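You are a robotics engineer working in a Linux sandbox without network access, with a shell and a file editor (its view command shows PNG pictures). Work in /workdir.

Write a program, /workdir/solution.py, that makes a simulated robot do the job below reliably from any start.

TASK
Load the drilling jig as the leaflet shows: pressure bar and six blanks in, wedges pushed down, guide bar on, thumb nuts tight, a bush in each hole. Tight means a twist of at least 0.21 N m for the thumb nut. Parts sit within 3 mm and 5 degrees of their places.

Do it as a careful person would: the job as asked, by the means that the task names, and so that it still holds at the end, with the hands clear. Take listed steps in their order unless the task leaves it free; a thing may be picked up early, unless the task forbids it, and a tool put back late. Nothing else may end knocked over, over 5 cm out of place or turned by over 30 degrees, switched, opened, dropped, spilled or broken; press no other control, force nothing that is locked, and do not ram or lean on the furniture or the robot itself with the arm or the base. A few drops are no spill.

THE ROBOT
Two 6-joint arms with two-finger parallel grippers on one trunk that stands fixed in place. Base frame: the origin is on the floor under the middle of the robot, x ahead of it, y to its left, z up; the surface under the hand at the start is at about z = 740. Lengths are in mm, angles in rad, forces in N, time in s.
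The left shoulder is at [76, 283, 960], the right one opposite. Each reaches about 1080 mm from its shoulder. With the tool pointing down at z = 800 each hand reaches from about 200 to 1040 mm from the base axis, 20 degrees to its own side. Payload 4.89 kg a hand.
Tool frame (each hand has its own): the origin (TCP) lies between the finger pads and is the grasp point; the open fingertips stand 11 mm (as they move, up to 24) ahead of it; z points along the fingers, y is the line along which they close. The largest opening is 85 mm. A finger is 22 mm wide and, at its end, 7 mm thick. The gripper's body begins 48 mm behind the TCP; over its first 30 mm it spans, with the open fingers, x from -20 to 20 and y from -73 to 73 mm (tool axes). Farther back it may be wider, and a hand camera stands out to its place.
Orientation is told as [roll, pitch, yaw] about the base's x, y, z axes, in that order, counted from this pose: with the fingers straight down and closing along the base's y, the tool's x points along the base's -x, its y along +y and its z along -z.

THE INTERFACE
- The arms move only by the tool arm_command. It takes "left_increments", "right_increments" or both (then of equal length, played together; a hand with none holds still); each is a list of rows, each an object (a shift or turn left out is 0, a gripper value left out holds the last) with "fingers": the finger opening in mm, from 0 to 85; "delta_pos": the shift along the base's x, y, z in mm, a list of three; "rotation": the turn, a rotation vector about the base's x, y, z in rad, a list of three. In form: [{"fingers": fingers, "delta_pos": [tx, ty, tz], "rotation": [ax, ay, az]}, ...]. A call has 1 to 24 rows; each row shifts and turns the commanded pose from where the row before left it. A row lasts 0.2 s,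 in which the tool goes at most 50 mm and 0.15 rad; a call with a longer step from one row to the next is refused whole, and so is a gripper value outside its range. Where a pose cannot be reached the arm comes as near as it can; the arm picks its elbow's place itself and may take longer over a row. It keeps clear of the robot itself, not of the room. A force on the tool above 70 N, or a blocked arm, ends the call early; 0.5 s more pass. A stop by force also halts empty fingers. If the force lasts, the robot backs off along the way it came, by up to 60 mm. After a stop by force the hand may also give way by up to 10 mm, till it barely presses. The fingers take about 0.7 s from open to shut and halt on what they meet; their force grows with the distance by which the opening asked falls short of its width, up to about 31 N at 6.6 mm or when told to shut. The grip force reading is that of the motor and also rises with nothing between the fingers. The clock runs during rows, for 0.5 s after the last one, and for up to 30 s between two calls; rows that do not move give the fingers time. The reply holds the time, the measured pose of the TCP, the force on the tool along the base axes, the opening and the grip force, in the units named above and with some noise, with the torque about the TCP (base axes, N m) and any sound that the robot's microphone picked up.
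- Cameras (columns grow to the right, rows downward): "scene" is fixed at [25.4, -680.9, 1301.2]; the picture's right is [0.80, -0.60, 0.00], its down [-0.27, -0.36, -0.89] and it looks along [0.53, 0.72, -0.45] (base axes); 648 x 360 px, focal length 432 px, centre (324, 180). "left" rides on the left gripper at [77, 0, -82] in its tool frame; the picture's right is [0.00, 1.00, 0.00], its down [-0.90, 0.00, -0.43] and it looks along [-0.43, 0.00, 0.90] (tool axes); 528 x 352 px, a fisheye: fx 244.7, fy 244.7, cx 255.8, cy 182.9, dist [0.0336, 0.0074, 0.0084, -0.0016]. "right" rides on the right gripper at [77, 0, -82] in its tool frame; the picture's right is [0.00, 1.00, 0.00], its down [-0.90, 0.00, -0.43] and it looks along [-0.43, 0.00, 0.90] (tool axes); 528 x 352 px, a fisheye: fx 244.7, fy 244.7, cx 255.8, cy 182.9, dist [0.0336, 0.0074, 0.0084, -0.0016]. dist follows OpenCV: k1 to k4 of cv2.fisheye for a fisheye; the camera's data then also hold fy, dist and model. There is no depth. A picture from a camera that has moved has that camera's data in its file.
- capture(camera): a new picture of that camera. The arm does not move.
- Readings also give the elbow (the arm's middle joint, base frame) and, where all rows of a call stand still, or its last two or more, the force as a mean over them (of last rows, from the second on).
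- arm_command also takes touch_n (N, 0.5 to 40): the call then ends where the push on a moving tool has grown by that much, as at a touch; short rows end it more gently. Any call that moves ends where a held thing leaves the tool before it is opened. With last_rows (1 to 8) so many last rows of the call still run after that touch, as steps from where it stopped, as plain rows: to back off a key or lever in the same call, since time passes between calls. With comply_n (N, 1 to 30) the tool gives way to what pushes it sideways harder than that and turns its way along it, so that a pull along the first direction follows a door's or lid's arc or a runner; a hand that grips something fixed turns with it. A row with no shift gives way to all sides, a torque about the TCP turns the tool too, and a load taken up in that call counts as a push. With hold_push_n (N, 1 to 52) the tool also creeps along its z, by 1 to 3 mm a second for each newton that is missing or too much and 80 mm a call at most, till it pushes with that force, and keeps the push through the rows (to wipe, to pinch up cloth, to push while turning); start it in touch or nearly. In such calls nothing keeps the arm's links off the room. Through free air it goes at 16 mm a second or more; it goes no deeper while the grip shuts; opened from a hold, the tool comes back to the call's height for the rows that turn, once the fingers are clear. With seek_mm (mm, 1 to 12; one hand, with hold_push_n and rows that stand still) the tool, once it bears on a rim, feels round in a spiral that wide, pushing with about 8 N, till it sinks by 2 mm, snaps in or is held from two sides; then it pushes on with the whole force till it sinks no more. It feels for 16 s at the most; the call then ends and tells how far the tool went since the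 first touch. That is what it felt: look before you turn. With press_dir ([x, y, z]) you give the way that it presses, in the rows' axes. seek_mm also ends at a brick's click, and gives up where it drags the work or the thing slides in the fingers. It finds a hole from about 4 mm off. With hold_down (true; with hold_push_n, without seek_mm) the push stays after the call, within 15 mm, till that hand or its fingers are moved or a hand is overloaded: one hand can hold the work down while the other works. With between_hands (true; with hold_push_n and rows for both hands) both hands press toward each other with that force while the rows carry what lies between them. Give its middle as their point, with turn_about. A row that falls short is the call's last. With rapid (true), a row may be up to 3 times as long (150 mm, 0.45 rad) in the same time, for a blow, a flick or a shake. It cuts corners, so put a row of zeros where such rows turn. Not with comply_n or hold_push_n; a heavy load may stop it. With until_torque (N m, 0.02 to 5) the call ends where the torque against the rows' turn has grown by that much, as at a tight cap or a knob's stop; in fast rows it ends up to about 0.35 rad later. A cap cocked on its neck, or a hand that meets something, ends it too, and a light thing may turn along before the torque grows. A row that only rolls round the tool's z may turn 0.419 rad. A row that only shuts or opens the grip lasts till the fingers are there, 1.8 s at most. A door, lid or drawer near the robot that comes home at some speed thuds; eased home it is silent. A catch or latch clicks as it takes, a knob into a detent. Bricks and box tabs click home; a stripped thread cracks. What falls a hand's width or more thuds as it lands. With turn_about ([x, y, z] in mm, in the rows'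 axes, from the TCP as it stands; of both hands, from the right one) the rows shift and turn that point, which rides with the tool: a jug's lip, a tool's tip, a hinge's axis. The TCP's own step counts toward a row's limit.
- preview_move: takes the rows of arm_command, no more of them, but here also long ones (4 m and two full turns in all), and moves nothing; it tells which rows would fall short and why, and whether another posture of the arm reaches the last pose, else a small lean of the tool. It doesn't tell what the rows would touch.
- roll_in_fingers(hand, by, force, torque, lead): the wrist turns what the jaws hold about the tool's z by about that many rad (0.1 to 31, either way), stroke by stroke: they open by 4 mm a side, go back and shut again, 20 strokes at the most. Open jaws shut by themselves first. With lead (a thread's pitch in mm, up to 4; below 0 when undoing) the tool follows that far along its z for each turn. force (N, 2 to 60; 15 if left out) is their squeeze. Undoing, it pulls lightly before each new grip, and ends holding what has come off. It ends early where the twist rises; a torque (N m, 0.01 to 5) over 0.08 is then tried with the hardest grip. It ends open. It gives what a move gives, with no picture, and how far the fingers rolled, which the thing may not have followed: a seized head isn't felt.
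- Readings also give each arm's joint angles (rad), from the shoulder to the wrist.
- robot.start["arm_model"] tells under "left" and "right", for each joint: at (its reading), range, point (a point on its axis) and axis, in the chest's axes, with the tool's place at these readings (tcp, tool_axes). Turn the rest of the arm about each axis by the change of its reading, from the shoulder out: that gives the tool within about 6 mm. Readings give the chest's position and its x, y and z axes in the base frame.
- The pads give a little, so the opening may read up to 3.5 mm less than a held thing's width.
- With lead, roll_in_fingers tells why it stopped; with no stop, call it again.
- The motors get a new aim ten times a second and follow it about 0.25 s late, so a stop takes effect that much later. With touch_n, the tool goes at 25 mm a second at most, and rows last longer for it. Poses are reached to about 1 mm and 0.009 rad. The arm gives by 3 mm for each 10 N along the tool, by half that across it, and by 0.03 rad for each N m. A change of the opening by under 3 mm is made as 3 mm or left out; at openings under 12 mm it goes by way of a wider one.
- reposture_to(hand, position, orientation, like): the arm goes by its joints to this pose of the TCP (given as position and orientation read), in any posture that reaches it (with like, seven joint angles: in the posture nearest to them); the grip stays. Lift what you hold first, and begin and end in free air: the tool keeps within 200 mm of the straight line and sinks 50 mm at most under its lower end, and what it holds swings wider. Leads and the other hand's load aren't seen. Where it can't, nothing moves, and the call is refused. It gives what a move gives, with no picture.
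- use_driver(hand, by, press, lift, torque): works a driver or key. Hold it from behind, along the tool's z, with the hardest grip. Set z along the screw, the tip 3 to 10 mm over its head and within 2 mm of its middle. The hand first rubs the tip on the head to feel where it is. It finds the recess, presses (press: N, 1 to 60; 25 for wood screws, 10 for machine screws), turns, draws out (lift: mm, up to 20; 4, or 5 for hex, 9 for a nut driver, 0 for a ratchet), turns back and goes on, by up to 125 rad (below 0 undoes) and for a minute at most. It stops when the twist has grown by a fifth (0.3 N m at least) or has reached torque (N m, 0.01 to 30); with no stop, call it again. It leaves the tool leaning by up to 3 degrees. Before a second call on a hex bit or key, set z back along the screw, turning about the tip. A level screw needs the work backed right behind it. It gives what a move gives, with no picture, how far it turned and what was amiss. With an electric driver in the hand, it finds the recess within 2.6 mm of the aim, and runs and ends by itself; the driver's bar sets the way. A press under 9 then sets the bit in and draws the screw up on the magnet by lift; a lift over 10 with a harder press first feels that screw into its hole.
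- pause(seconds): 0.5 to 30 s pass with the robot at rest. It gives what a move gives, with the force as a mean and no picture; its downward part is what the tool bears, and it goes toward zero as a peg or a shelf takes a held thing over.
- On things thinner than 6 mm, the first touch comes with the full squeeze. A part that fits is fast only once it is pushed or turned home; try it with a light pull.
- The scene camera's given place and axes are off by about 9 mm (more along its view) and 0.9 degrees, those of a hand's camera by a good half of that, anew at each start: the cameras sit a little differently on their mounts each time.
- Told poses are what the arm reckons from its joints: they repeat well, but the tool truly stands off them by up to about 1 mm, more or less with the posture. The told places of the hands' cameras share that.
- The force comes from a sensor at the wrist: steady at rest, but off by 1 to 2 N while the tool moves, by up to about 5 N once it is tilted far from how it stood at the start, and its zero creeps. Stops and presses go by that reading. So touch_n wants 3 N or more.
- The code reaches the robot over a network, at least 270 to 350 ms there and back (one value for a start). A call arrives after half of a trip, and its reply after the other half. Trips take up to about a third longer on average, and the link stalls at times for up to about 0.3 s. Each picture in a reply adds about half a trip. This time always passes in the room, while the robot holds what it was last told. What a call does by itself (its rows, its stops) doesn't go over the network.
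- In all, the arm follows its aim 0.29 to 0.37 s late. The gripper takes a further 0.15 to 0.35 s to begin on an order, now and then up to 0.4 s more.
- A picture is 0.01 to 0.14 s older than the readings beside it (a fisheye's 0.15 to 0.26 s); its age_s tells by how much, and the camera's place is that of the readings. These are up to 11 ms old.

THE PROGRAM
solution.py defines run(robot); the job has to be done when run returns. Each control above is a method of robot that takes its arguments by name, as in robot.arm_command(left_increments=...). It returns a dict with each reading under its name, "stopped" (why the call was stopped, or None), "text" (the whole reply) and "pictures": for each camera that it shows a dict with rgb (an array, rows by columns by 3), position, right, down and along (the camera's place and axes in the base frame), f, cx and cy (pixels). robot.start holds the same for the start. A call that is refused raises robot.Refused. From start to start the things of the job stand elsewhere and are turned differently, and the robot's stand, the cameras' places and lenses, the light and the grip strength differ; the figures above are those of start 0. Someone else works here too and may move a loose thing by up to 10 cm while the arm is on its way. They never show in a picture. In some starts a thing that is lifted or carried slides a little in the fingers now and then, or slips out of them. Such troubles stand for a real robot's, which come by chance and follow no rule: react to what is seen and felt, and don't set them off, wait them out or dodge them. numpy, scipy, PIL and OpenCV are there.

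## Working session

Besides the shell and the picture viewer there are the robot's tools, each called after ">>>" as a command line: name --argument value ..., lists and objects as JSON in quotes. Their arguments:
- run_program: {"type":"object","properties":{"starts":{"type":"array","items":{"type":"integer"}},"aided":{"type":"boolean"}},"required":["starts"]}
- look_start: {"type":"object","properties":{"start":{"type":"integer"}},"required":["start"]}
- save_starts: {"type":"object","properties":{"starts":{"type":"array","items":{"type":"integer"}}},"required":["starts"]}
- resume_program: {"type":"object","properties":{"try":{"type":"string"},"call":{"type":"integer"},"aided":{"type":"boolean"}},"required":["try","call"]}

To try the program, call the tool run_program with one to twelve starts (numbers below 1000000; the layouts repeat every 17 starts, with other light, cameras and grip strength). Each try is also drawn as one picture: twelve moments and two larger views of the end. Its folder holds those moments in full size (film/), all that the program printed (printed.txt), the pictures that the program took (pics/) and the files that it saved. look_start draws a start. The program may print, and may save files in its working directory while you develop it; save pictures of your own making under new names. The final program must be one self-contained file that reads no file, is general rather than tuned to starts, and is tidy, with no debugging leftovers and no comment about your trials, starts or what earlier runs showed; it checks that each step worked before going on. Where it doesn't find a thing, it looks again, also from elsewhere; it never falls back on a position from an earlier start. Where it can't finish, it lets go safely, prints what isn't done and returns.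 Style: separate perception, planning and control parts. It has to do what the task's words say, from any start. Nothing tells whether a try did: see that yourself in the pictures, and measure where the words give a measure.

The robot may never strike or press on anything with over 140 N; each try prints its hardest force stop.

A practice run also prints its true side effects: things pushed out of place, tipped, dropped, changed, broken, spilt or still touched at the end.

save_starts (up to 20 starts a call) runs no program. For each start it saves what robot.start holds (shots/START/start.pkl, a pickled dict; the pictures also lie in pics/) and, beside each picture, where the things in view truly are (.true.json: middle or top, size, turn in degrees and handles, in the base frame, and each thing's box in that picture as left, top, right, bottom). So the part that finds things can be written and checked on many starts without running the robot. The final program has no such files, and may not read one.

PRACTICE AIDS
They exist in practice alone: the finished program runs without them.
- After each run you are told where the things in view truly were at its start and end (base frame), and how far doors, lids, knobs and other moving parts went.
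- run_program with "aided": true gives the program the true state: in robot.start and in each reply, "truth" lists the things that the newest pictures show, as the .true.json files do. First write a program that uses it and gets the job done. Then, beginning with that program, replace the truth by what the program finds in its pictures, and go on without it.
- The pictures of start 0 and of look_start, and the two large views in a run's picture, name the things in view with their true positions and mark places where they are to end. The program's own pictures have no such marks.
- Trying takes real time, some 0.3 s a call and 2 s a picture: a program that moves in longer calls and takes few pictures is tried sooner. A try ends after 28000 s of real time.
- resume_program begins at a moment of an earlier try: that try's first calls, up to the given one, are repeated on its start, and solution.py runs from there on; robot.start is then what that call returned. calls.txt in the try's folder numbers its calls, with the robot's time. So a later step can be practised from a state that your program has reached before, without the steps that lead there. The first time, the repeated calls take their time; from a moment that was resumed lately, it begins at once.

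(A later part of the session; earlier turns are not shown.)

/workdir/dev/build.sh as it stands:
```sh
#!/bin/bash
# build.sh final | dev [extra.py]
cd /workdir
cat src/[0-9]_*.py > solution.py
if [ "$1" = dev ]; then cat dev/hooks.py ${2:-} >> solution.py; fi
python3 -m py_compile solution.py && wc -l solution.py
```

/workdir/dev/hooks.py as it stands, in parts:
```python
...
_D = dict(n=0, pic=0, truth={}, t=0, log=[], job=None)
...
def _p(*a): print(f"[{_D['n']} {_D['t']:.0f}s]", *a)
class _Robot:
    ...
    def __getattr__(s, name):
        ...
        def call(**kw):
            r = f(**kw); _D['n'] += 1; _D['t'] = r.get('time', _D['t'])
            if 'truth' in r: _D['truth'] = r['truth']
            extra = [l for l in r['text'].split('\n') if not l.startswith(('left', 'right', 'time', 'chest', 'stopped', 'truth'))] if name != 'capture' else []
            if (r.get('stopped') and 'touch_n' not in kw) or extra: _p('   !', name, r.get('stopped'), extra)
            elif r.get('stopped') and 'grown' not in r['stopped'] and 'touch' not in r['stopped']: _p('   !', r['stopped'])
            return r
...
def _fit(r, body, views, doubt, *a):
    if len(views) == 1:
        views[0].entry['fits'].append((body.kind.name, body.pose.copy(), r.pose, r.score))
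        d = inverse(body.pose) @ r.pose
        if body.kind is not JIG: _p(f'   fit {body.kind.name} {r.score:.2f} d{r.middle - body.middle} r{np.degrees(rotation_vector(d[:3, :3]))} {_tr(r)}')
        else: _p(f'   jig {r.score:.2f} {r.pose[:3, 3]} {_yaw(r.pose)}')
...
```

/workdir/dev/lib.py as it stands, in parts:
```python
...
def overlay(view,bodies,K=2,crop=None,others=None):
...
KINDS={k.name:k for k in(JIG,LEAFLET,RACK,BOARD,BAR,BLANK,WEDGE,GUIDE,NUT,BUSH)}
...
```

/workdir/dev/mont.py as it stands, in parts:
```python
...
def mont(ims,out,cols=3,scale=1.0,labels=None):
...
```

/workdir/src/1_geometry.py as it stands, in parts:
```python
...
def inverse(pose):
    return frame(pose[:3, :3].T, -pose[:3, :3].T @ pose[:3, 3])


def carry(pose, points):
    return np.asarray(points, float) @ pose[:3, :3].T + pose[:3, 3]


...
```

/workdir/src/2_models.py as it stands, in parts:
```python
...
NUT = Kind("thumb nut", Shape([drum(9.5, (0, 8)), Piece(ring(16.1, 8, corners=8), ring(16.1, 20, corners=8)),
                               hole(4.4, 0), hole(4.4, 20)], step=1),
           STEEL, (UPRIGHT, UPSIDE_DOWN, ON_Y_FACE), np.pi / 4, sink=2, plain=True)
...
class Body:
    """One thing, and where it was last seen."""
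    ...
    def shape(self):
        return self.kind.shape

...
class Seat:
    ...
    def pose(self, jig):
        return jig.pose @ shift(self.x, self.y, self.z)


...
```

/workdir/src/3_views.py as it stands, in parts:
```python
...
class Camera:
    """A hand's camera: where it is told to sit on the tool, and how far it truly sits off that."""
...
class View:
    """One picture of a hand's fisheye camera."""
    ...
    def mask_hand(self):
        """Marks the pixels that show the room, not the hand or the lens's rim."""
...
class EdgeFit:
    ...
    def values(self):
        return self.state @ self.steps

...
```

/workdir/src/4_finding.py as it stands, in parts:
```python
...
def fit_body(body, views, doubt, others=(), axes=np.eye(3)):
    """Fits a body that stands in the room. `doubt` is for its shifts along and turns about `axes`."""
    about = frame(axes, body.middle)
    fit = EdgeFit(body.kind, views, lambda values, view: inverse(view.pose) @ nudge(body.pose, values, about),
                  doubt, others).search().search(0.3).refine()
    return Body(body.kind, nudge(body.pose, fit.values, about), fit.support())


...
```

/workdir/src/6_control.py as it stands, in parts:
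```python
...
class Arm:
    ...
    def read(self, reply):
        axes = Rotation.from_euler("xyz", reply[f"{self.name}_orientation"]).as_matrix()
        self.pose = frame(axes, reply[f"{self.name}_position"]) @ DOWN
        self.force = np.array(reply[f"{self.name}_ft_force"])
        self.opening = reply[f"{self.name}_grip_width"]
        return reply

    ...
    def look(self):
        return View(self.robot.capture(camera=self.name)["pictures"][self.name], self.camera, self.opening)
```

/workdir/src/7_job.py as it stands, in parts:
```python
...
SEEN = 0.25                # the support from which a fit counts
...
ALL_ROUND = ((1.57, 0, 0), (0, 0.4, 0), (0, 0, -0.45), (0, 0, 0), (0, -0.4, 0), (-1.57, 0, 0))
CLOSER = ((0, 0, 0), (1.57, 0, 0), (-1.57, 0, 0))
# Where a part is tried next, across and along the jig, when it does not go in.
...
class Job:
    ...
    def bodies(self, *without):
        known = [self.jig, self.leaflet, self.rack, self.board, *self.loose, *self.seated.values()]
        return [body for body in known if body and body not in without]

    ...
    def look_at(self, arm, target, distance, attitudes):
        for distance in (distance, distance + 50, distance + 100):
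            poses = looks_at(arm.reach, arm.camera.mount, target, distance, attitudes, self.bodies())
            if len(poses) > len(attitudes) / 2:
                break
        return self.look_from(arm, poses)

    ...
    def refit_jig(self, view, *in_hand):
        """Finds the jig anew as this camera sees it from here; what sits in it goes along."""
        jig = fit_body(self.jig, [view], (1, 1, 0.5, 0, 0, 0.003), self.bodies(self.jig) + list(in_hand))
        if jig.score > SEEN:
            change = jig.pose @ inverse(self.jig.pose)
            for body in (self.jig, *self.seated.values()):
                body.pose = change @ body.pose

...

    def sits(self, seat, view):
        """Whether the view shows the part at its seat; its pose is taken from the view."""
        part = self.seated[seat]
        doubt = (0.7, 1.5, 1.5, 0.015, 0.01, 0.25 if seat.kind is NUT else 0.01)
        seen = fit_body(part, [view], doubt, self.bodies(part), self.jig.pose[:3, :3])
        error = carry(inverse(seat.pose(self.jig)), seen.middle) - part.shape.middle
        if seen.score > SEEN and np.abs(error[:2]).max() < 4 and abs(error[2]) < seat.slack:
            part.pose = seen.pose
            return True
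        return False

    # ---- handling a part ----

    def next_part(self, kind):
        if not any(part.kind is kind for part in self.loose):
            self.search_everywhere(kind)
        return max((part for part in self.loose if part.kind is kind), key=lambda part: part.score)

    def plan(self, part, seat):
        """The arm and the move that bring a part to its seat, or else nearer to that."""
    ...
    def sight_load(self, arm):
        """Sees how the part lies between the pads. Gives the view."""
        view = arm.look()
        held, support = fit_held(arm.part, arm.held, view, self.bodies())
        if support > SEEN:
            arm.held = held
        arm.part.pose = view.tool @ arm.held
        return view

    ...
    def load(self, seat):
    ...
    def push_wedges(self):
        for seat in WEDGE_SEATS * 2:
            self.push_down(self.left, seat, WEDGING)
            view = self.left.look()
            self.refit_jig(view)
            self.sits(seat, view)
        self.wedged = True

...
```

```bash
cd /workdir; ls runs | tail -5; cut -c1-210 runs/021_start34/printed.txt | grep -v "changed by as much" | head -170
```

```text
019_start31
019_start32
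019_start33
020_start0
021_start34
[18 34s] fixture jig 0.53 [641.3  20.9 739. ] -90.0
[18 34s] fixture leaflet 0.74 [800.8  59.5 739. ] -0.5
[32 67s] calibrated 6 0.57 [637.9  20.1 739.8] -90.1 mount [6.2 0.1 4.1] [2.4 1.9 7.5]
[47 103s] calibrated 6 0.59 [637.5  19.7 740.2] -90.0 mount [-4.3 -2.7 -0. ] [1.2 9.  1.2]
[47 103s] fixture rack 0.58 [547.4 259.6 740. ] 92.0
[47 103s] racked ['b0.52', 'b0.50', 'w0.55', 'w0.61', 'b0.49', 'b0.48', 'b0.51', 'b0.57']
[47 103s] fixture bush board 0.69 [ 652.6 -285.3  740. ] 180.0
[47 103s] found pressure bar ['0.76 [467.1  86.9] z1.0']
[47 103s] found guide bar ['0.80 [ 621.5 -195.6] z1.0']
[47 103s] found thumb nut ['0.52 [ 579. -395.] z1.0', '0.47 [ 856.2 -241.7] z1.0']
[47 103s] found bush ['0.63 [721.6  65.8] z1.0', '0.62 [470.4 -98.5] z1.0', '0.61 [446.9 -48.1] z1.0', '0.58 [ 438.8 -156.4] z1.0', '0.57 [ 488.5 -316.8] z1.0', '0.52 [ 761.6 -309.1] z1.0']
[47 103s] PLAN pressure bar 0 right seat from [467.1  86.9 765. ] cost 0.0 0.2 0.5 yaw 129>90 slant 0>0 open 32 28
[50 142s]    fit pressure bar 0.73 d[-0.1  0.5  0. ] r[ 0.  0. -0.] err[-1.   0.5  0. ] tilt0
[52 147s]    lower touched=False rest[-0.4  0.  -0. ] rot[-0.1 -0.1 -0.1] F[0.4 0.4 0.1] w32.4
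[56 156s]    held pressure bar 0.73 w17.9 d[0.9 0.  0.9] r[ 0.  -0.2  0.1] err[-0.2  0.7 -1.1] tilt0
[56 156s]    jig 0.62 [637.5  20.1 739.9] -90.0
[58 164s]    lower touched=True rest[-0.7 -0.1  2.3] rot[ 0.1 -0.1  0. ] F[ 0.  -0.3  1. ] w17.9
[61 168s]    jig 0.57 [637.7  20.1 739.6] -90.1
[61 168s]    fit pressure bar 0.83 d[-0.6  0.2 -4. ] r[-0.2 -0.1  0.1] err[-1.   0.4 -5.2] tilt0
[61 168s] PLAN blank 85 left seat from [474.3 284.7 806. ] cost 0.0 0.9 0.1 yaw -88>-90 slant 0>0 open 37 33
[64 180s]    fit blank 0.82 d[ 0.4 -0.2 -0.2] r[0.  0.1 0.1] err[ 0.7  0.5 -0.2] tilt0
[66 184s]    lower touched=False rest[-0.2 -0.9  0.5] rot[ 0.3 -0.2  0.3] F[-0.3  0.1  0.8] w37.3
[70 193s]    held blank 0.82 w22.8 d[-1.   0.1 -0.4] r[-0.1 -0.8  0. ] err[-0.5 -0.8 -0.1] tilt0
[70 193s]    jig 0.58 [638.5  20.2 739.9] -90.2
[72 199s]    lower touched=True rest[-0.2 -0.5 33. ] rot[ 0.1 -0.1  0.1] F[ 0.1 -0.5  1. ] w22.8
[74 202s]    held blank 0.80 w22.8 d[-0.8 -0.   1.5] r[-0.   1.2 -0. ] err[ 0.3 -1.1 -1.8] tilt1
[74 202s]    jig 0.56 [638.7  20.2 740. ] -90.2
[76 210s]    lower touched=True rest[-0.  -1.   1.7] rot[-0.  0.  0.] F[-0.2  0.4  2.1] w22.8
[79 214s]    jig 0.53 [638.3  19.9 740.1] -90.1
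[79 214s]    fit blank 0.74 d[ 0.  -0.1 -0.8] r[ 0.  -0.2  0. ] err[ 0.  -1.1 -1.9] tilt0
[79 214s] PLAN blank 51 left seat from [620.2 234.  806. ] cost 0.0 0.8 0.2 yaw -88>-90 slant 0>0 open 37 33
[82 222s]    fit blank 0.65 d[ 0.4 -0.1 -0.2] r[-0.  -0.   0.1] err[ 0.6 -0.2 -0.2] tilt0
[84 227s]    lower touched=False rest[ 0.2 -0.1  0.2] rot[0.1 0.1 0.3] F[-0.2  0.   1.2] w36.8
[88 236s]    held blank 0.79 w22.8 d[-1.2 -0.   0.5] r[ 0.1 -0.5 -0. ] err[ 0.5 -1.2 -0.9] tilt0
[88 236s]    jig 0.58 [638.6  19.8 740.4] -90.3
[90 244s]    lower touched=False rest[ 0.2 -0.6  1.6] rot[-0.1 -0.1  0.1] F[-1.3 -0.1  4.8] w22.8
[93 248s]    jig 0.55 [638.2  19.9 740. ] -90.2
[93 248s]    fit blank 0.76 d[ 0.1 -0.2 -0.7] r[ 0.  -0.1  0. ] err[ 0.3 -0.9 -2. ] tilt0
[93 248s] PLAN blank 17 left seat from [522.2 286.5 806. ] cost 0.0 0.9 0.2 yaw -88>-90 slant 0>0 open 37 33
[95 253s]    fit blank 0.79 d[ 0.1 -0.3 -0.2] r[0.  0.  0.2] err[ 0.4  0.2 -0.2] tilt0
[97 258s]    lower touched=False rest[ 0.2 -0.4 -0.2] rot[ 0.  -0.   0.2] F[0.5 0.6 1.1] w36.8
[101 267s]    held blank 0.80 w23.2 d[-1.2  0.   0.6] r[ 0.1 -0.2  0. ] err[-0.1 -1.1 -0.7] tilt0
[101 267s]    jig 0.55 [638.3  19.8 739.9] -90.2
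[103 275s]    lower touched=True rest[ 0.2 -0.2  2. ] rot[-0.1 -0.   0.3] F[0.3 0.2 1.4] w22.8
[106 279s]    jig 0.52 [638.3  19.8 739.8] -90.1
[106 279s]    fit blank 0.81 d[-0.5 -0.3 -0.4] r[-0.  -0.1  0. ] err[ 0.  -0.8 -1.6] tilt0
[106 279s] PLAN blank -17 left seat from [572.  232.2 806. ] cost 0.0 0.2 0.2 yaw -88>-90 slant 0>0 open 37 33
[109 286s]    fit blank 0.66 d[ 0.1 -0.4 -0.2] r[ 0.2 -0.   0.1] err[ 0.2 -0.1 -0.2] tilt0
[111 290s]    lower touched=False rest[0.2 0.5 0.2] rot[-0.1  0.2  0.1] F[0.  0.5 0.4] w36.8
[115 299s]    held blank 0.83 w22.8 d[-0.8  0.1  0.7] r[-0.3 -0.4  0. ] err[ 0.  -0.8 -1.3] tilt0
[115 299s]    jig 0.53 [638.4  19.9 740.1] -90.1
[117 307s]    lower touched=True rest[-0.1 -0.3  2.1] rot[0.1 0.1 0. ] F[-0.2 -0.1  1.5] w22.8
[120 311s]    jig 0.53 [638.4  19.9 739.9] -90.1
[120 311s]    fit blank 0.79 d[-0.3 -0.2 -0.7] r[ 0.1 -0.1 -0. ] err[-0.1 -0.5 -1.7] tilt0
[120 311s] PLAN blank -51 left seat from [618.1 289.8 806. ] cost 0.0 0.9 0.2 yaw -88>-90 slant 0>0 open 33 33
[123 318s]    fit blank 0.67 d[ 0.6 -0.4 -0.2] r[0.  0.  0.1] err[ 0.6 -0.6 -0.2] tilt0
[125 323s]    lower touched=False rest[ 0.2 -0.2 -0.5] rot[-0.3 -0.2  0.3] F[0.3 0.6 0.8] w32.9
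[129 332s]    held blank 0.84 w22.8 d[-1.1 -0.1  1. ] r[0.3 0.1 0. ] err[-0.2 -0.9 -0.7] tilt1
[129 332s]    jig 0.54 [638.3  20.2 740.3] -90.2
[131 340s]    lower touched=True rest[-0.1 -0.7  1.3] rot[0.1 0.  0.2] F[-0.1 -0.1  1. ] w22.8
[134 344s]    jig 0.49 [638.2  20.2 740.1] -90.2
[134 344s]    fit blank 0.80 d[ 0.3 -0.4 -0.3] r[-0.1 -0.1  0. ] err[-0.6 -0.6 -1.9] tilt0
[134 344s] PLAN blank -85 left seat from [570.2 288.1 806. ] cost 0.0 0.2 0.2 yaw -88>-90 slant 0>0 open 37 33
[137 351s]    fit blank 0.70 d[-0.  -0.7 -0.2] r[0.  0.  0.3] err[ 0.2 -0.7 -0.2] tilt0
[139 356s]    lower touched=False rest[-0.2 -0.2 -0.3] rot[-0.1  0.1  0.1] F[0.2 0.1 0.4] w36.8
[143 364s]    held blank 0.78 w22.8 d[-0.6  0.2  1. ] r[-0.2 -0.   0. ] err[-0.2 -1.3 -1.1] tilt0
[143 364s]    jig 0.46 [638.2  20.  740.2] -90.0
[145 373s]    lower touched=True rest[ 0.4 -0.6  1.8] rot[-0.2 -0.2 -0. ] F[0.2 0.3 0.8] w22.8
[148 377s]    jig 0.46 [638.1  20.3 740. ] -90.0
[148 377s]    fit blank 0.80 d[-0.4 -0.3 -0.2] r[-0.3  0.   0. ] err[ 0.4 -0.7 -1.5] tilt0
[148 377s] PLAN wedge 51 left seat from [476.2 228.9 786. ] cost 0.0 0.1 0.6 yaw 2>-0 slant 0>0 open 39 35
[151 385s]    fit wedge 0.55 d[ 0.2 -0.3  0. ] r[ 0.  -0.  -0.2] err[0.5 0.6 0. ] tilt0
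[153 390s]    lower touched=False rest[0.5 0.6 0.2] rot[-0.2 -0.   0.1] F[-0.3  0.7  0.7] w38.9
[157 398s]    held wedge 0.55 w24.8 d[-0.4 -0.1  0.2] r[ 0.1  0.4 -0. ] err[-0.2 -0.2 -0. ] tilt1
[157 398s]    jig 0.53 [637.9  19.9 740.1] -90.0
[159 402s]    lower touched=True rest[ 0.9  0.1 46.8] rot[-0.1  0.3 -0.1] F[-0.1  0.8  1.1] w24.8
[161 404s]    held wedge 0.48 w24.8 d[-0.2  0.   0.2] r[ 0.  -0.7 -0. ] err[ 0.7 -0.1  0.1] tilt1
[161 404s]    jig 0.54 [637.8  19.9 740.3] -90.0
[163 411s]    lower touched=True rest[1.5 0.2 5.8] rot[ 0.2 -0.1 -0.1] F[ 0.9  0.5 -0.4] w24.8
[166 415s]    jig 0.53 [637.7  19.7 740.3] -90.0
[166 415s]    fit wedge 0.29 d[-0.8  0.1 -0.2] r[-0.2  0.1 -0. ] err[-0.7  0.3 -1. ] tilt1
[166 415s] PLAN wedge -51 left seat from [524.3 230.6 786. ] cost 0.0 0.1 0.6 yaw 2>-0 slant 0>0 open 39 35
[168 419s]    fit wedge 0.62 d[-0.2  0.   0.1] r[-0.  -0.   0.1] err[0.  0.6 0.1] tilt0
[170 424s]    lower touched=False rest[0.8 0.4 0.1] rot[-0.1  0.1  0. ] F[ 0.2  0.5 -0.1] w38.9
[174 432s]    held wedge 0.47 w24.8 d[-0.6 -0.1  0.2] r[ 0.1 -1.1 -0. ] err[0.9 0.7 0.3] tilt1
[174 432s]    jig 0.54 [638.   20.2 739.8] -90.0
[176 439s]    lower touched=True rest[1.3 0.  8.4] rot[ 0.1 -0.   0.2] F[1.5 0.1 0. ] w24.8
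[179 443s]    jig 0.54 [637.7  20.3 739.5] -90.0
[179 443s]    fit wedge 0.24 d[-1.7 -0.6 -1.2] r[-0.3 -0.2 -0. ] err[-1.8 -0.1  1.8] tilt1
trying again: the wedge does not sit where it should
[197 478s] found wedge ['0.52 [523.  397.7] z0.0']
[204 502s] found wedge ['0.44 [522.8 399.6] z0.0']
[204 502s] PLAN wedge -51 left DOWN from [522.8 399.6 752.5] cost 2.3 0.1 0.1 yaw -3>0 slant 0>0 open 27.5 23.5
[206 508s]    fit wedge 0.49 d[-0.6 -0.   0. ] r[ 0.2 -0.  -0. ] err[-80.9 328.6 -55.5] tilt1
[208 513s]    lower touched=False rest[ 0.2 -1.  -0.2] rot[0.1 0.1 0.2] F[-0.2  0.7  0.1] w28.1
trying again: the left hand does not hold the wedge as it should
[221 543s] found wedge ['0.49 [398.1  81.5] z0.0']
[229 569s] found wedge ['0.37 [392.2  79.7] z0.0']
[229 569s] PLAN wedge -51 right DOWN from [392.2  79.7 752.5] cost 2.3 0.1 0.1 yaw 11>0 slant 0>0 open 27.5 23.5
[231 575s]    fit wedge 0.45 d[3.3 1.2 0. ] r[-5.2  0.   0. ] err[-207.5   10.9  -53.5] tilt1
[233 580s]    lower touched=False rest[ 0.1 -0.2 -0.1] rot[ 0.  -0.1  0.1] F[ 0.2  0.3 -0.2] w27.1
[237 589s]    held wedge 0.34 w12.0 d[-3.9 -0.4 -1.6] r[-0.1  2.5 -0.5] err[-200.4 -449.6   -7. ] tilt3
[239 594s]    lower touched=True rest[-1.1 -0.3  7.9] rot[ 0.2 -0.   0. ] F[ 0.3  0.6 -0.3] w12.0
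[241 599s] PLAN wedge -51 right DOWN from [ 400.  -480.   752.5] cost 2.3 0.1 0.1 yaw 0>0 slant 0>0 open 27.5 23.5
[243 602s]    fit wedge 0.52 d[0.7 0.8 0. ] r[-2.3  0.   0. ] err[-202.3 -448.2  -54.5] tilt3
[245 606s]    lower touched=False rest[-0.2 -0.1 -0.3] rot[-0.1 -0.  -0.2] F[0.2 0.4 0.2] w28.1
[249 612s]    held wedge 0.25 w12.0 d[-0.7  0.  -2.3] r[0.1 0.6 0.1] err[-202.7 -449.2   -7. ] tilt3
[251 618s]    lower touched=True rest[-0.7 -0.5  6.8] rot[ 0.1 -0.2  0. ] F[ 0.   0.1 -0.2] w12.0
[253 622s] PLAN wedge -51 right DOWN from [ 400.  -480.   752.5] cost 2.3 0.1 0.1 yaw 0>0 slant 0>0 open 27.5 23.5
[255 625s]    fit wedge 0.43 d[ 3.4 -0.   0. ] r[-3.  0.  0.] err[-199.6 -449.   -54.5] tilt3
[257 630s]    lower touched=False rest[ 0.2 -0.1 -0.1] rot[ 0.2 -0.1 -0.1] F[0.3 0.  0.2] w28.1
[261 636s]    held wedge 0.35 w12.0 d[-2.1 -0.6 -1.6] r[-0.   0.9 -0.7] err[-200.7 -449.5   -7.6] tilt3
[263 642s]    lower touched=True rest[-0.2  0.5  6.2] rot[-0.   0.2 -0.1] F[ 0.4  0.2 -0.2] w12.0
[265 646s] PLAN wedge -51 right DOWN from [ 400.  -480.   752.5] cost 2.3 0.1 0.1 yaw 0>0 slant 0>0 open 27.5 23.5
[267 649s]    fit wedge 0.62 d[0.8 1.7 0. ] r[-2.1  0.   0. ] err[-202.2 -447.3  -54.5] tilt3
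[269 654s]    lower touched=False rest[ 0.2 -0.5 -0.7] rot[-0.   0.1 -0.1] F[0.  0.2 0.2] w28.1
[273 660s]    held wedge 0.38 w12.0 d[-0.5 -0.5 -0.5] r[ 0.  -1.8 -0.5] err[-202.8 -449.2   -9.6] tilt3
[275 666s]    lower touched=True rest[0.2 0.1 4.3] rot[-0.1 -0.5 -0.1] F[1.1 0.2 1.5] w12.0
giving up: the wedge could not be put in
[279 676s] end; cpu 89 seated 8
```

```bash
cd /workdir; ls runs/021_start34/pics | head -8; ls runs/021_start34/pics | wc -l; sed -n 1,12p runs/021_start34/calls.txt | cut -c1-200; cat runs/021_start34/pics/$(ls runs/021_start34/pics | grep json | sed -n 5p) | head -c 900; cat dev/mont.py
```

```text
000_left.json
000_left.png
000_right.json
000_right.png
000_scene.json
000_scene.png
004_right.json
004_right.png
156
1 3.1 s arm_command
2 6.4 s arm_command
3 6.8 s capture
4 9.9 s arm_command
5 10.3 s capture
6 13.8 s arm_command
7 14.1 s capture
8 17.3 s arm_command
9 17.6 s capture
10 21.1 s arm_command
11 23.4 s arm_command
12 23.8 s capture
{"position": [623.0, -399.8, 1141.3], "right": [0.0015, 1.0, 0.0015], "down": [0.9026, -0.002, 0.4304], "along": [0.4304, 0.0007, -0.9026], "f": 244.7, "cx": 255.8, "cy": 182.9, "fy": 244.7, "dist": [0.0336, 0.0074, 0.0084, -0.0016], "model": "fisheye", "age_s": 0.223}import sys,cv2,numpy as np,glob
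def mont(ims,out,cols=3,scale=1.0,labels=None):
    ims=[cv2.resize(i,None,fx=scale,fy=scale,interpolation=cv2.INTER_CUBIC if scale>1 else cv2.INTER_AREA) if scale!=1 else i.copy() for i in ims]
    H=max(i.shape[0] for i in ims);W=max(i.shape[1] for i in ims)
    rows=-(-len(ims)//cols)
    M=np.zeros((rows*H,cols*W,3),np.uint8)
    for k,i in enumerate(ims):
        y,x=k//cols*H,k%cols*W
        M[y:y+i.shape[0],x:x+i.shape[1]]=i
        if labels: cv2.putText(M,str(labels[k]),(x+4,y+14),0,0.45,(0,255,255),1)
    cv2.imwrite(out,M)
if __name__=='__main__':
    out,cols,scale=sys.argv[1],int(sys.argv[2]),float(sys.argv[3])
    fs=sys.argv[4:]
    mont([cv2.imread(f) for f in fs],out,cols,scale,[f.split('/')[-1] for f in fs])
```

```bash
cd /workdir; cat >> dev/lib.py <<'EOF'
import json
def run_dir(name): return glob.glob(f'/workdir/runs/*{name}')[-1] if not os.path.isdir(name) else name
def run_log(name): return {e['n']:e for e in pickle.load(open(run_dir(name)+'/log.pkl','rb'))}
def view_of(name,e):
    d=run_dir(name); base=f"{d}/pics/{e['n']:03d}_{e['hand']}"
    pic=json.load(open(base+'.json')); pic['rgb']=cv2.imread(base+'.png')[...,::-1].copy()
    cam=Camera(pic,np.eye(4)); cam.mount=e['mount']; cam.error=e['error']; cam.calibrated=not np.allclose(e['error'],np.eye(4)); cam.bench_tint=e['tint']
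    v=View(pic,cam,e['opening']); v.told=e['told']; v.tool=v.told@inverse(cam.mount); v.mask_hand(); return v
def known_of(e): return [Body(KINDS[n],p,s) for n,p,s in e['bodies']]
def show(name,ns,out='/tmp/o.png',K=2,crop=None,cols=2,plain=False):
    L=run_log(name); ims=[]
    for n in ns:
        e=L[n]; v=view_of(name,e); B=[Body(KINDS[k],b,s) for k,a,b,s in e['fits']]
        c=None if crop is None else (B[-1].middle,crop)
        ims.append(overlay(v,[] if plain else B,K,c))
    mont(ims,out,cols,1.0,[str(n) for n in ns])
EOF
cat > /tmp/a.py <<'EOF'
exec(open('/workdir/dev/lib.py').read())
L=run_log('021_start34'); print(list(L))
ims=[]
for n in (166,179,61):
    e=L[n]; v=view_of('021_start34',e); B=[Body(KINDS[k],b,s) for k,a,b,s in e['fits']]
    ims+= [overlay(v,[],4,(B[-1].middle,80)),overlay(v,B[-1:],4,(B[-1].middle,80),known_of(e)[:1])]
mont(ims,'/tmp/o.png',2)
EOF
python3 /tmp/a.py
```

```text
[3, 5, 7, 9, 12, 14, 16, 18, 20, 22, 24, 27, 29, 32, 35, 37, 39, 42, 44, 47, 50, 56, 61, 64, 70, 74, 79, 82, 88, 93, 95, 101, 106, 109, 115, 120, 123, 129, 134, 137, 143, 148, 151, 157, 161, 166, 168, 174, 179, 182, 184, 186, 188, 191, 193, 195, 197, 199, 201, 204, 206, 216, 218, 221, 224, 226, 229, 231, 237, 243, 249, 255, 261, 267, 273]Traceback (most recent call last):
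  File "/tmp/a.py", line 5, in <module>
    e=L[n]; v=view_of('021_start34',e); B=[Body(KINDS[k],b,s) for k,a,b,s in e['fits']]
              ~~~~~~~^^^^^^^^^^^^^^^^^
  File "<string>", line 42, in view_of
FileNotFoundError: [Errno 2] No such file or directory: '/workdir/runs/021_start34/pics/179_left.json'
```

```bash
cd /workdir; ls runs/021_start34/pics | grep png | tr '\n' ' '; sed -n 170,182p runs/021_start34/calls.txt; ls -la runs/021_start34
```

```text
000_left.png 000_right.png 000_scene.png 004_right.png 006_right.png 009_right.png 011_right.png 015_left.png 018_left.png 020_left.png 023_left.png 026_left.png 029_left.png 031_left.png 035_left.png 038_left.png 042_left.png 046_right.png 050_right.png 052_right.png 056_right.png 059_right.png 063_right.png 067_right.png 075_right.png 081_right.png 085_left.png 092_left.png 097_left.png 103_left.png 107_left.png 114_left.png 120_left.png 122_left.png 129_left.png 135_left.png 138_left.png 145_left.png 151_left.png 154_left.png 161_left.png 166_left.png 170_left.png 177_left.png 182_left.png 186_left.png 192_left.png 196_left.png 202_left.png 204_left.png 211_left.png 216_left.png 219_right.png 222_right.png 224_right.png 226_right.png 229_left.png 231_left.png 233_left.png 236_left.png 238_left.png 240_left.png 243_left.png 246_left.png 256_left.png 259_left.png 262_left.png 265_right.png 267_right.png 271_right.png 273_right.png 279_right.png 286_right.png 292_right.png 298_right.png 305_right.png 311_right.png 317_right.png 170 424.3 s arm_command
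171 426.1 s arm_command
172 428.4 s arm_command
173 432.1 s arm_command
174 432.4 s capture
175 434.4 s arm_command
176 438.7 s arm_command
177 440.2 s arm_command
178 442.8 s arm_command
179 443.1 s capture
180 447.9 s arm_command
181 450.1 s arm_command
182 450.5 s capture
total 1964
drwxr-xr-x  4 agent agent    4096 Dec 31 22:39 .
drwxr-xr-x 37 agent agent    4096 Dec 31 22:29 ..
-rw-r--r--  1 agent agent    6239 Jan  1  1970 calls.txt
drwxr-xr-x  2 agent agent    4096 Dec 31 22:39 film
-rw-r--r--  1 agent agent 1465849 Jan  1  1970 film.png
-rw-r--r--  1 agent agent  424533 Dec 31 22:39 log.pkl
drwxr-xr-x  2 agent agent    4096 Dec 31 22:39 pics
-rw-r--r--  1 agent agent   12654 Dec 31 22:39 printed.txt
-rw-r--r--  1 agent agent   73841 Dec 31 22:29 solution.py
```

```bash
cd /workdir; python3 - <<'EOF'
import re
s=open('dev/lib.py').read()
s=s.replace("def run_log(name): return {e['n']:e for e in pickle.load(open(run_dir(name)+'/log.pkl','rb'))}",
"""def run_log(name):
    L=pickle.load(open(run_dir(name)+'/log.pkl','rb'))
    fs=sorted((f[:-4] for f in glob.glob(run_dir(name)+'/pics/*.png') if not os.path.basename(f).startswith('000')),key=lambda f:int(os.path.basename(f).split('_')[0]))
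    for e,f in zip(L,fs[len(fs)-len(L):]): e['file']=f
    return {e['n']:e for e in L}""")
s=s.replace("""d=run_dir(name); base=f"{d}/pics/{e['n']:03d}_{e['hand']}\"""","base=e['file']")
open('dev/lib.py','w').write(s)
EOF
python3 /tmp/a.py >/dev/null && echo ok
```

```text
ok
```

View /tmp/o.png

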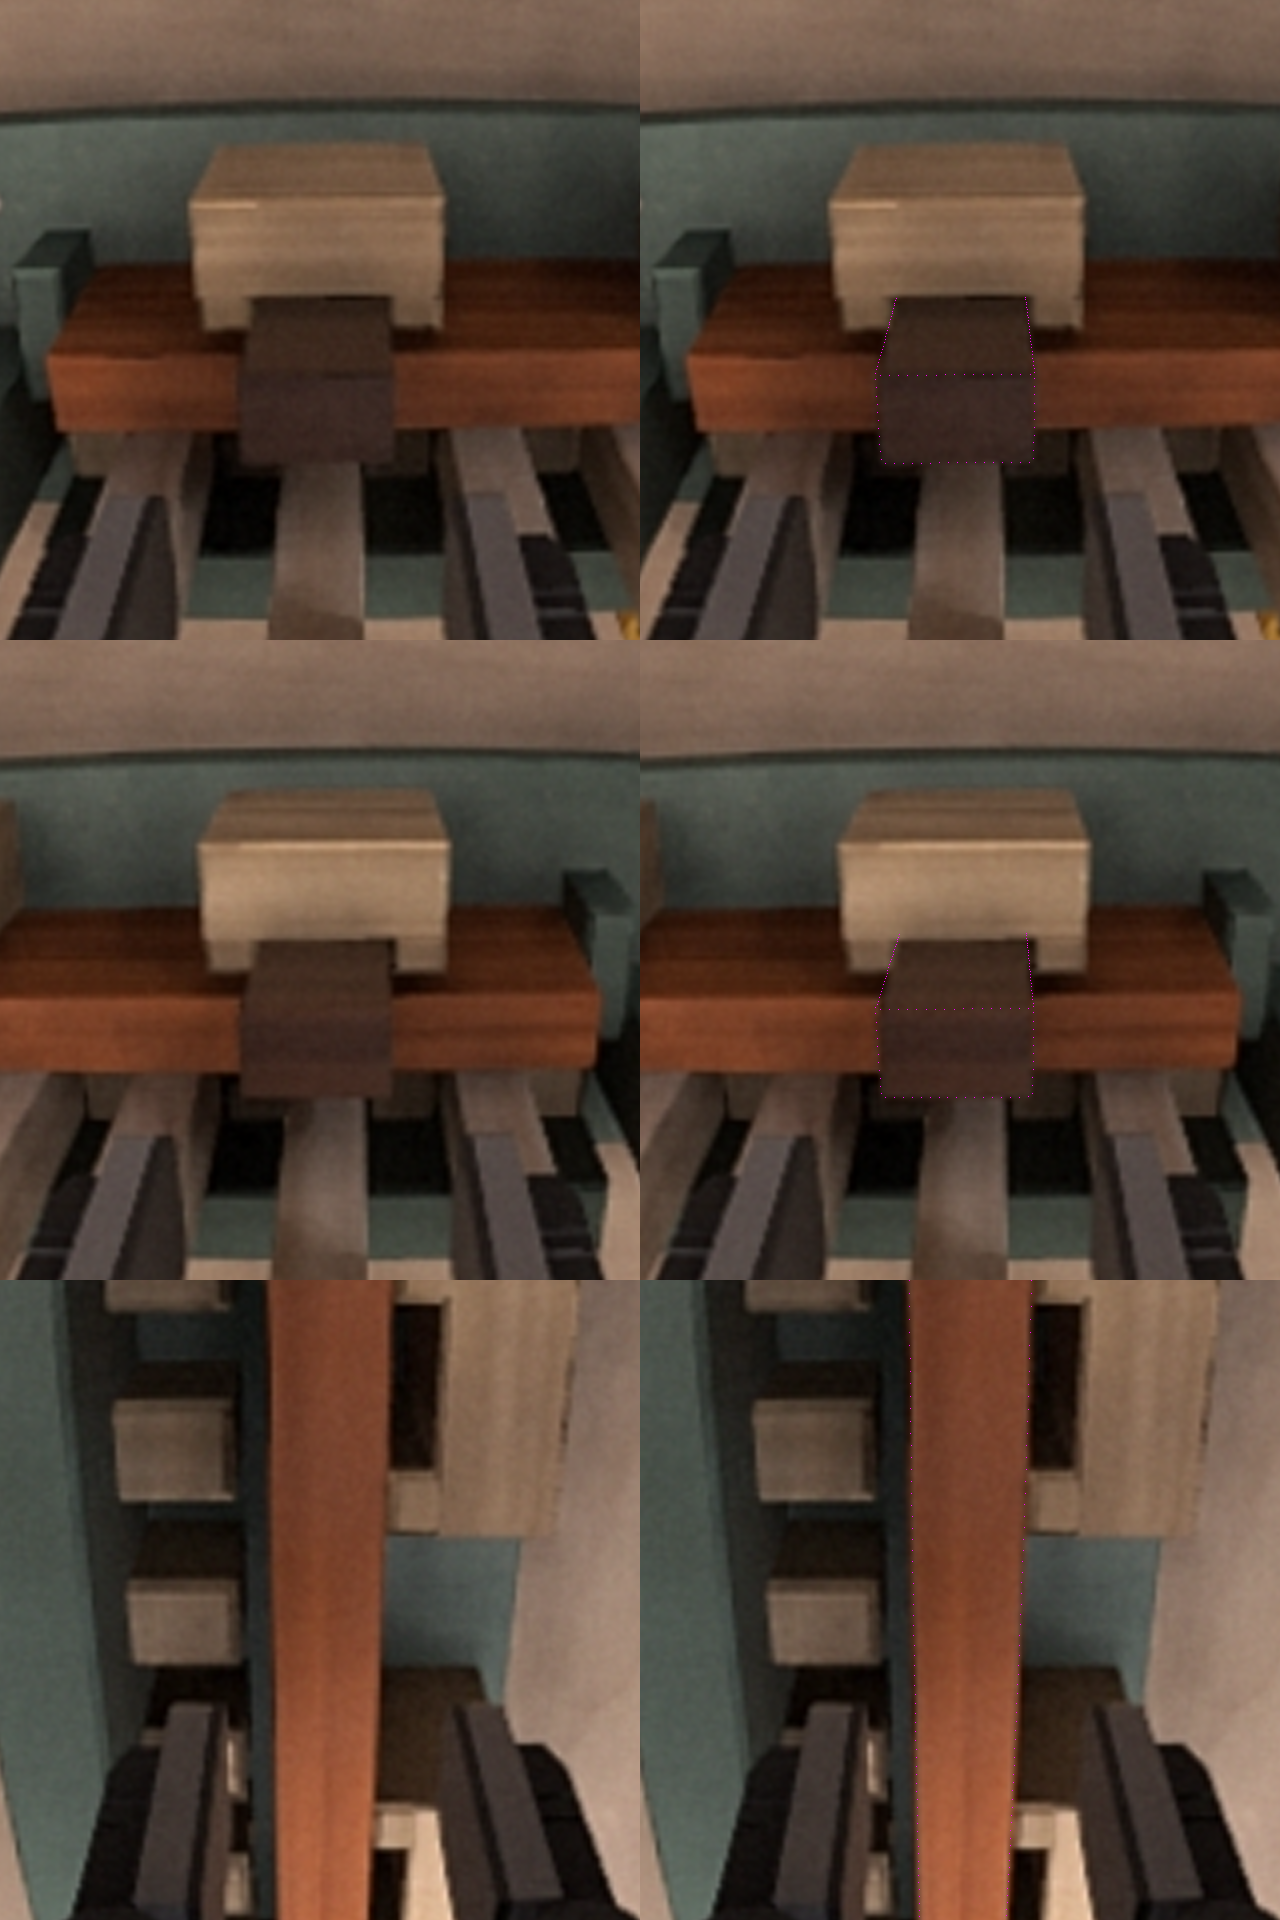

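```bash
cd /workdir; python3 - <<'EOF'
s=open('src/7_job.py').read()
old=s[s.index("    def sits(self, seat, view):"):s.index("    # ---- handling a part ----")]
new='''    def shown_at(self, seat, views):
        """Whether the views show the part at its seat; if so, its pose is taken from them."""
        part = self.seated[seat]
        doubt = (0.7, 1.5, 0.7, 0.015, 0.01, 0.25 if seat.kind is NUT else 0.01)
        seen = fit_body(part, views, doubt, self.bodies(part), self.jig.pose[:3, :3])
        error = carry(inverse(seat.pose(self.jig)), seen.middle) - part.shape.middle
        if seen.score > SEEN and np.abs(error[:2]).max() < 4 and abs(error[2]) < seat.slack:
            part.pose = seen.pose
            return True
        return False

    def sits(self, arm, seat):
        """Looks whether a part is at its seat, from where the hand is and then from other sides."""
        view = arm.look()
        self.refit_jig(view)
        if self.shown_at(seat, [view]):
            return True
        views = self.look_at(arm, self.seated[seat].middle, 200, SIDES)
        return self.shown_at(seat, views)

'''
s=s.replace(old,new)
s=s.replace('''        view = arm.look()
        self.refit_jig(view)
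        if not self.sits(seat, view):
            del self.seated[seat]''','''        if not self.sits(arm, seat):
            del self.seated[seat]''')
s=s.replace('''            view = self.left.look()
            self.refit_jig(view)
            self.sits(seat, view)
''','''            self.sits(self.left, seat)
''')
s=s.replace('''CLOSER = (''','''SIDES = ((1.57, 0, -0.3), (-1.57, 0, -0.3), (0, 0, -0.4))
CLOSER = (''')
open('src/7_job.py','w').write(s)
h=open('dev/hooks.py').read()
h=h.replace("elif r.get('stopped') and 'grown' not in r['stopped'] and 'touch' not in r['stopped']","elif r.get('stopped') and 'changed by as much' not in r['stopped']")
h=h.replace('''    if len(views) == 1:
        views[0].entry['fits'].append((body.kind.name, body.pose.copy(), r.pose, r.score))
''','''    if len(views) == 1 or (len(views) < 4 and body in _D['job'].seated.values()):
        for v in views: v.entry['fits'].append((body.kind.name, body.pose.copy(), r.pose, r.score))
''').replace("_p(f'   fit {body.kind.name} {r.score:.2f}","_p(f'   fit{len(views)} {body.kind.name} {r.score:.2f}")
open('dev/hooks.py','w').write(h)
EOF
dev/build.sh dev
```

```text
1527 solution.py
```

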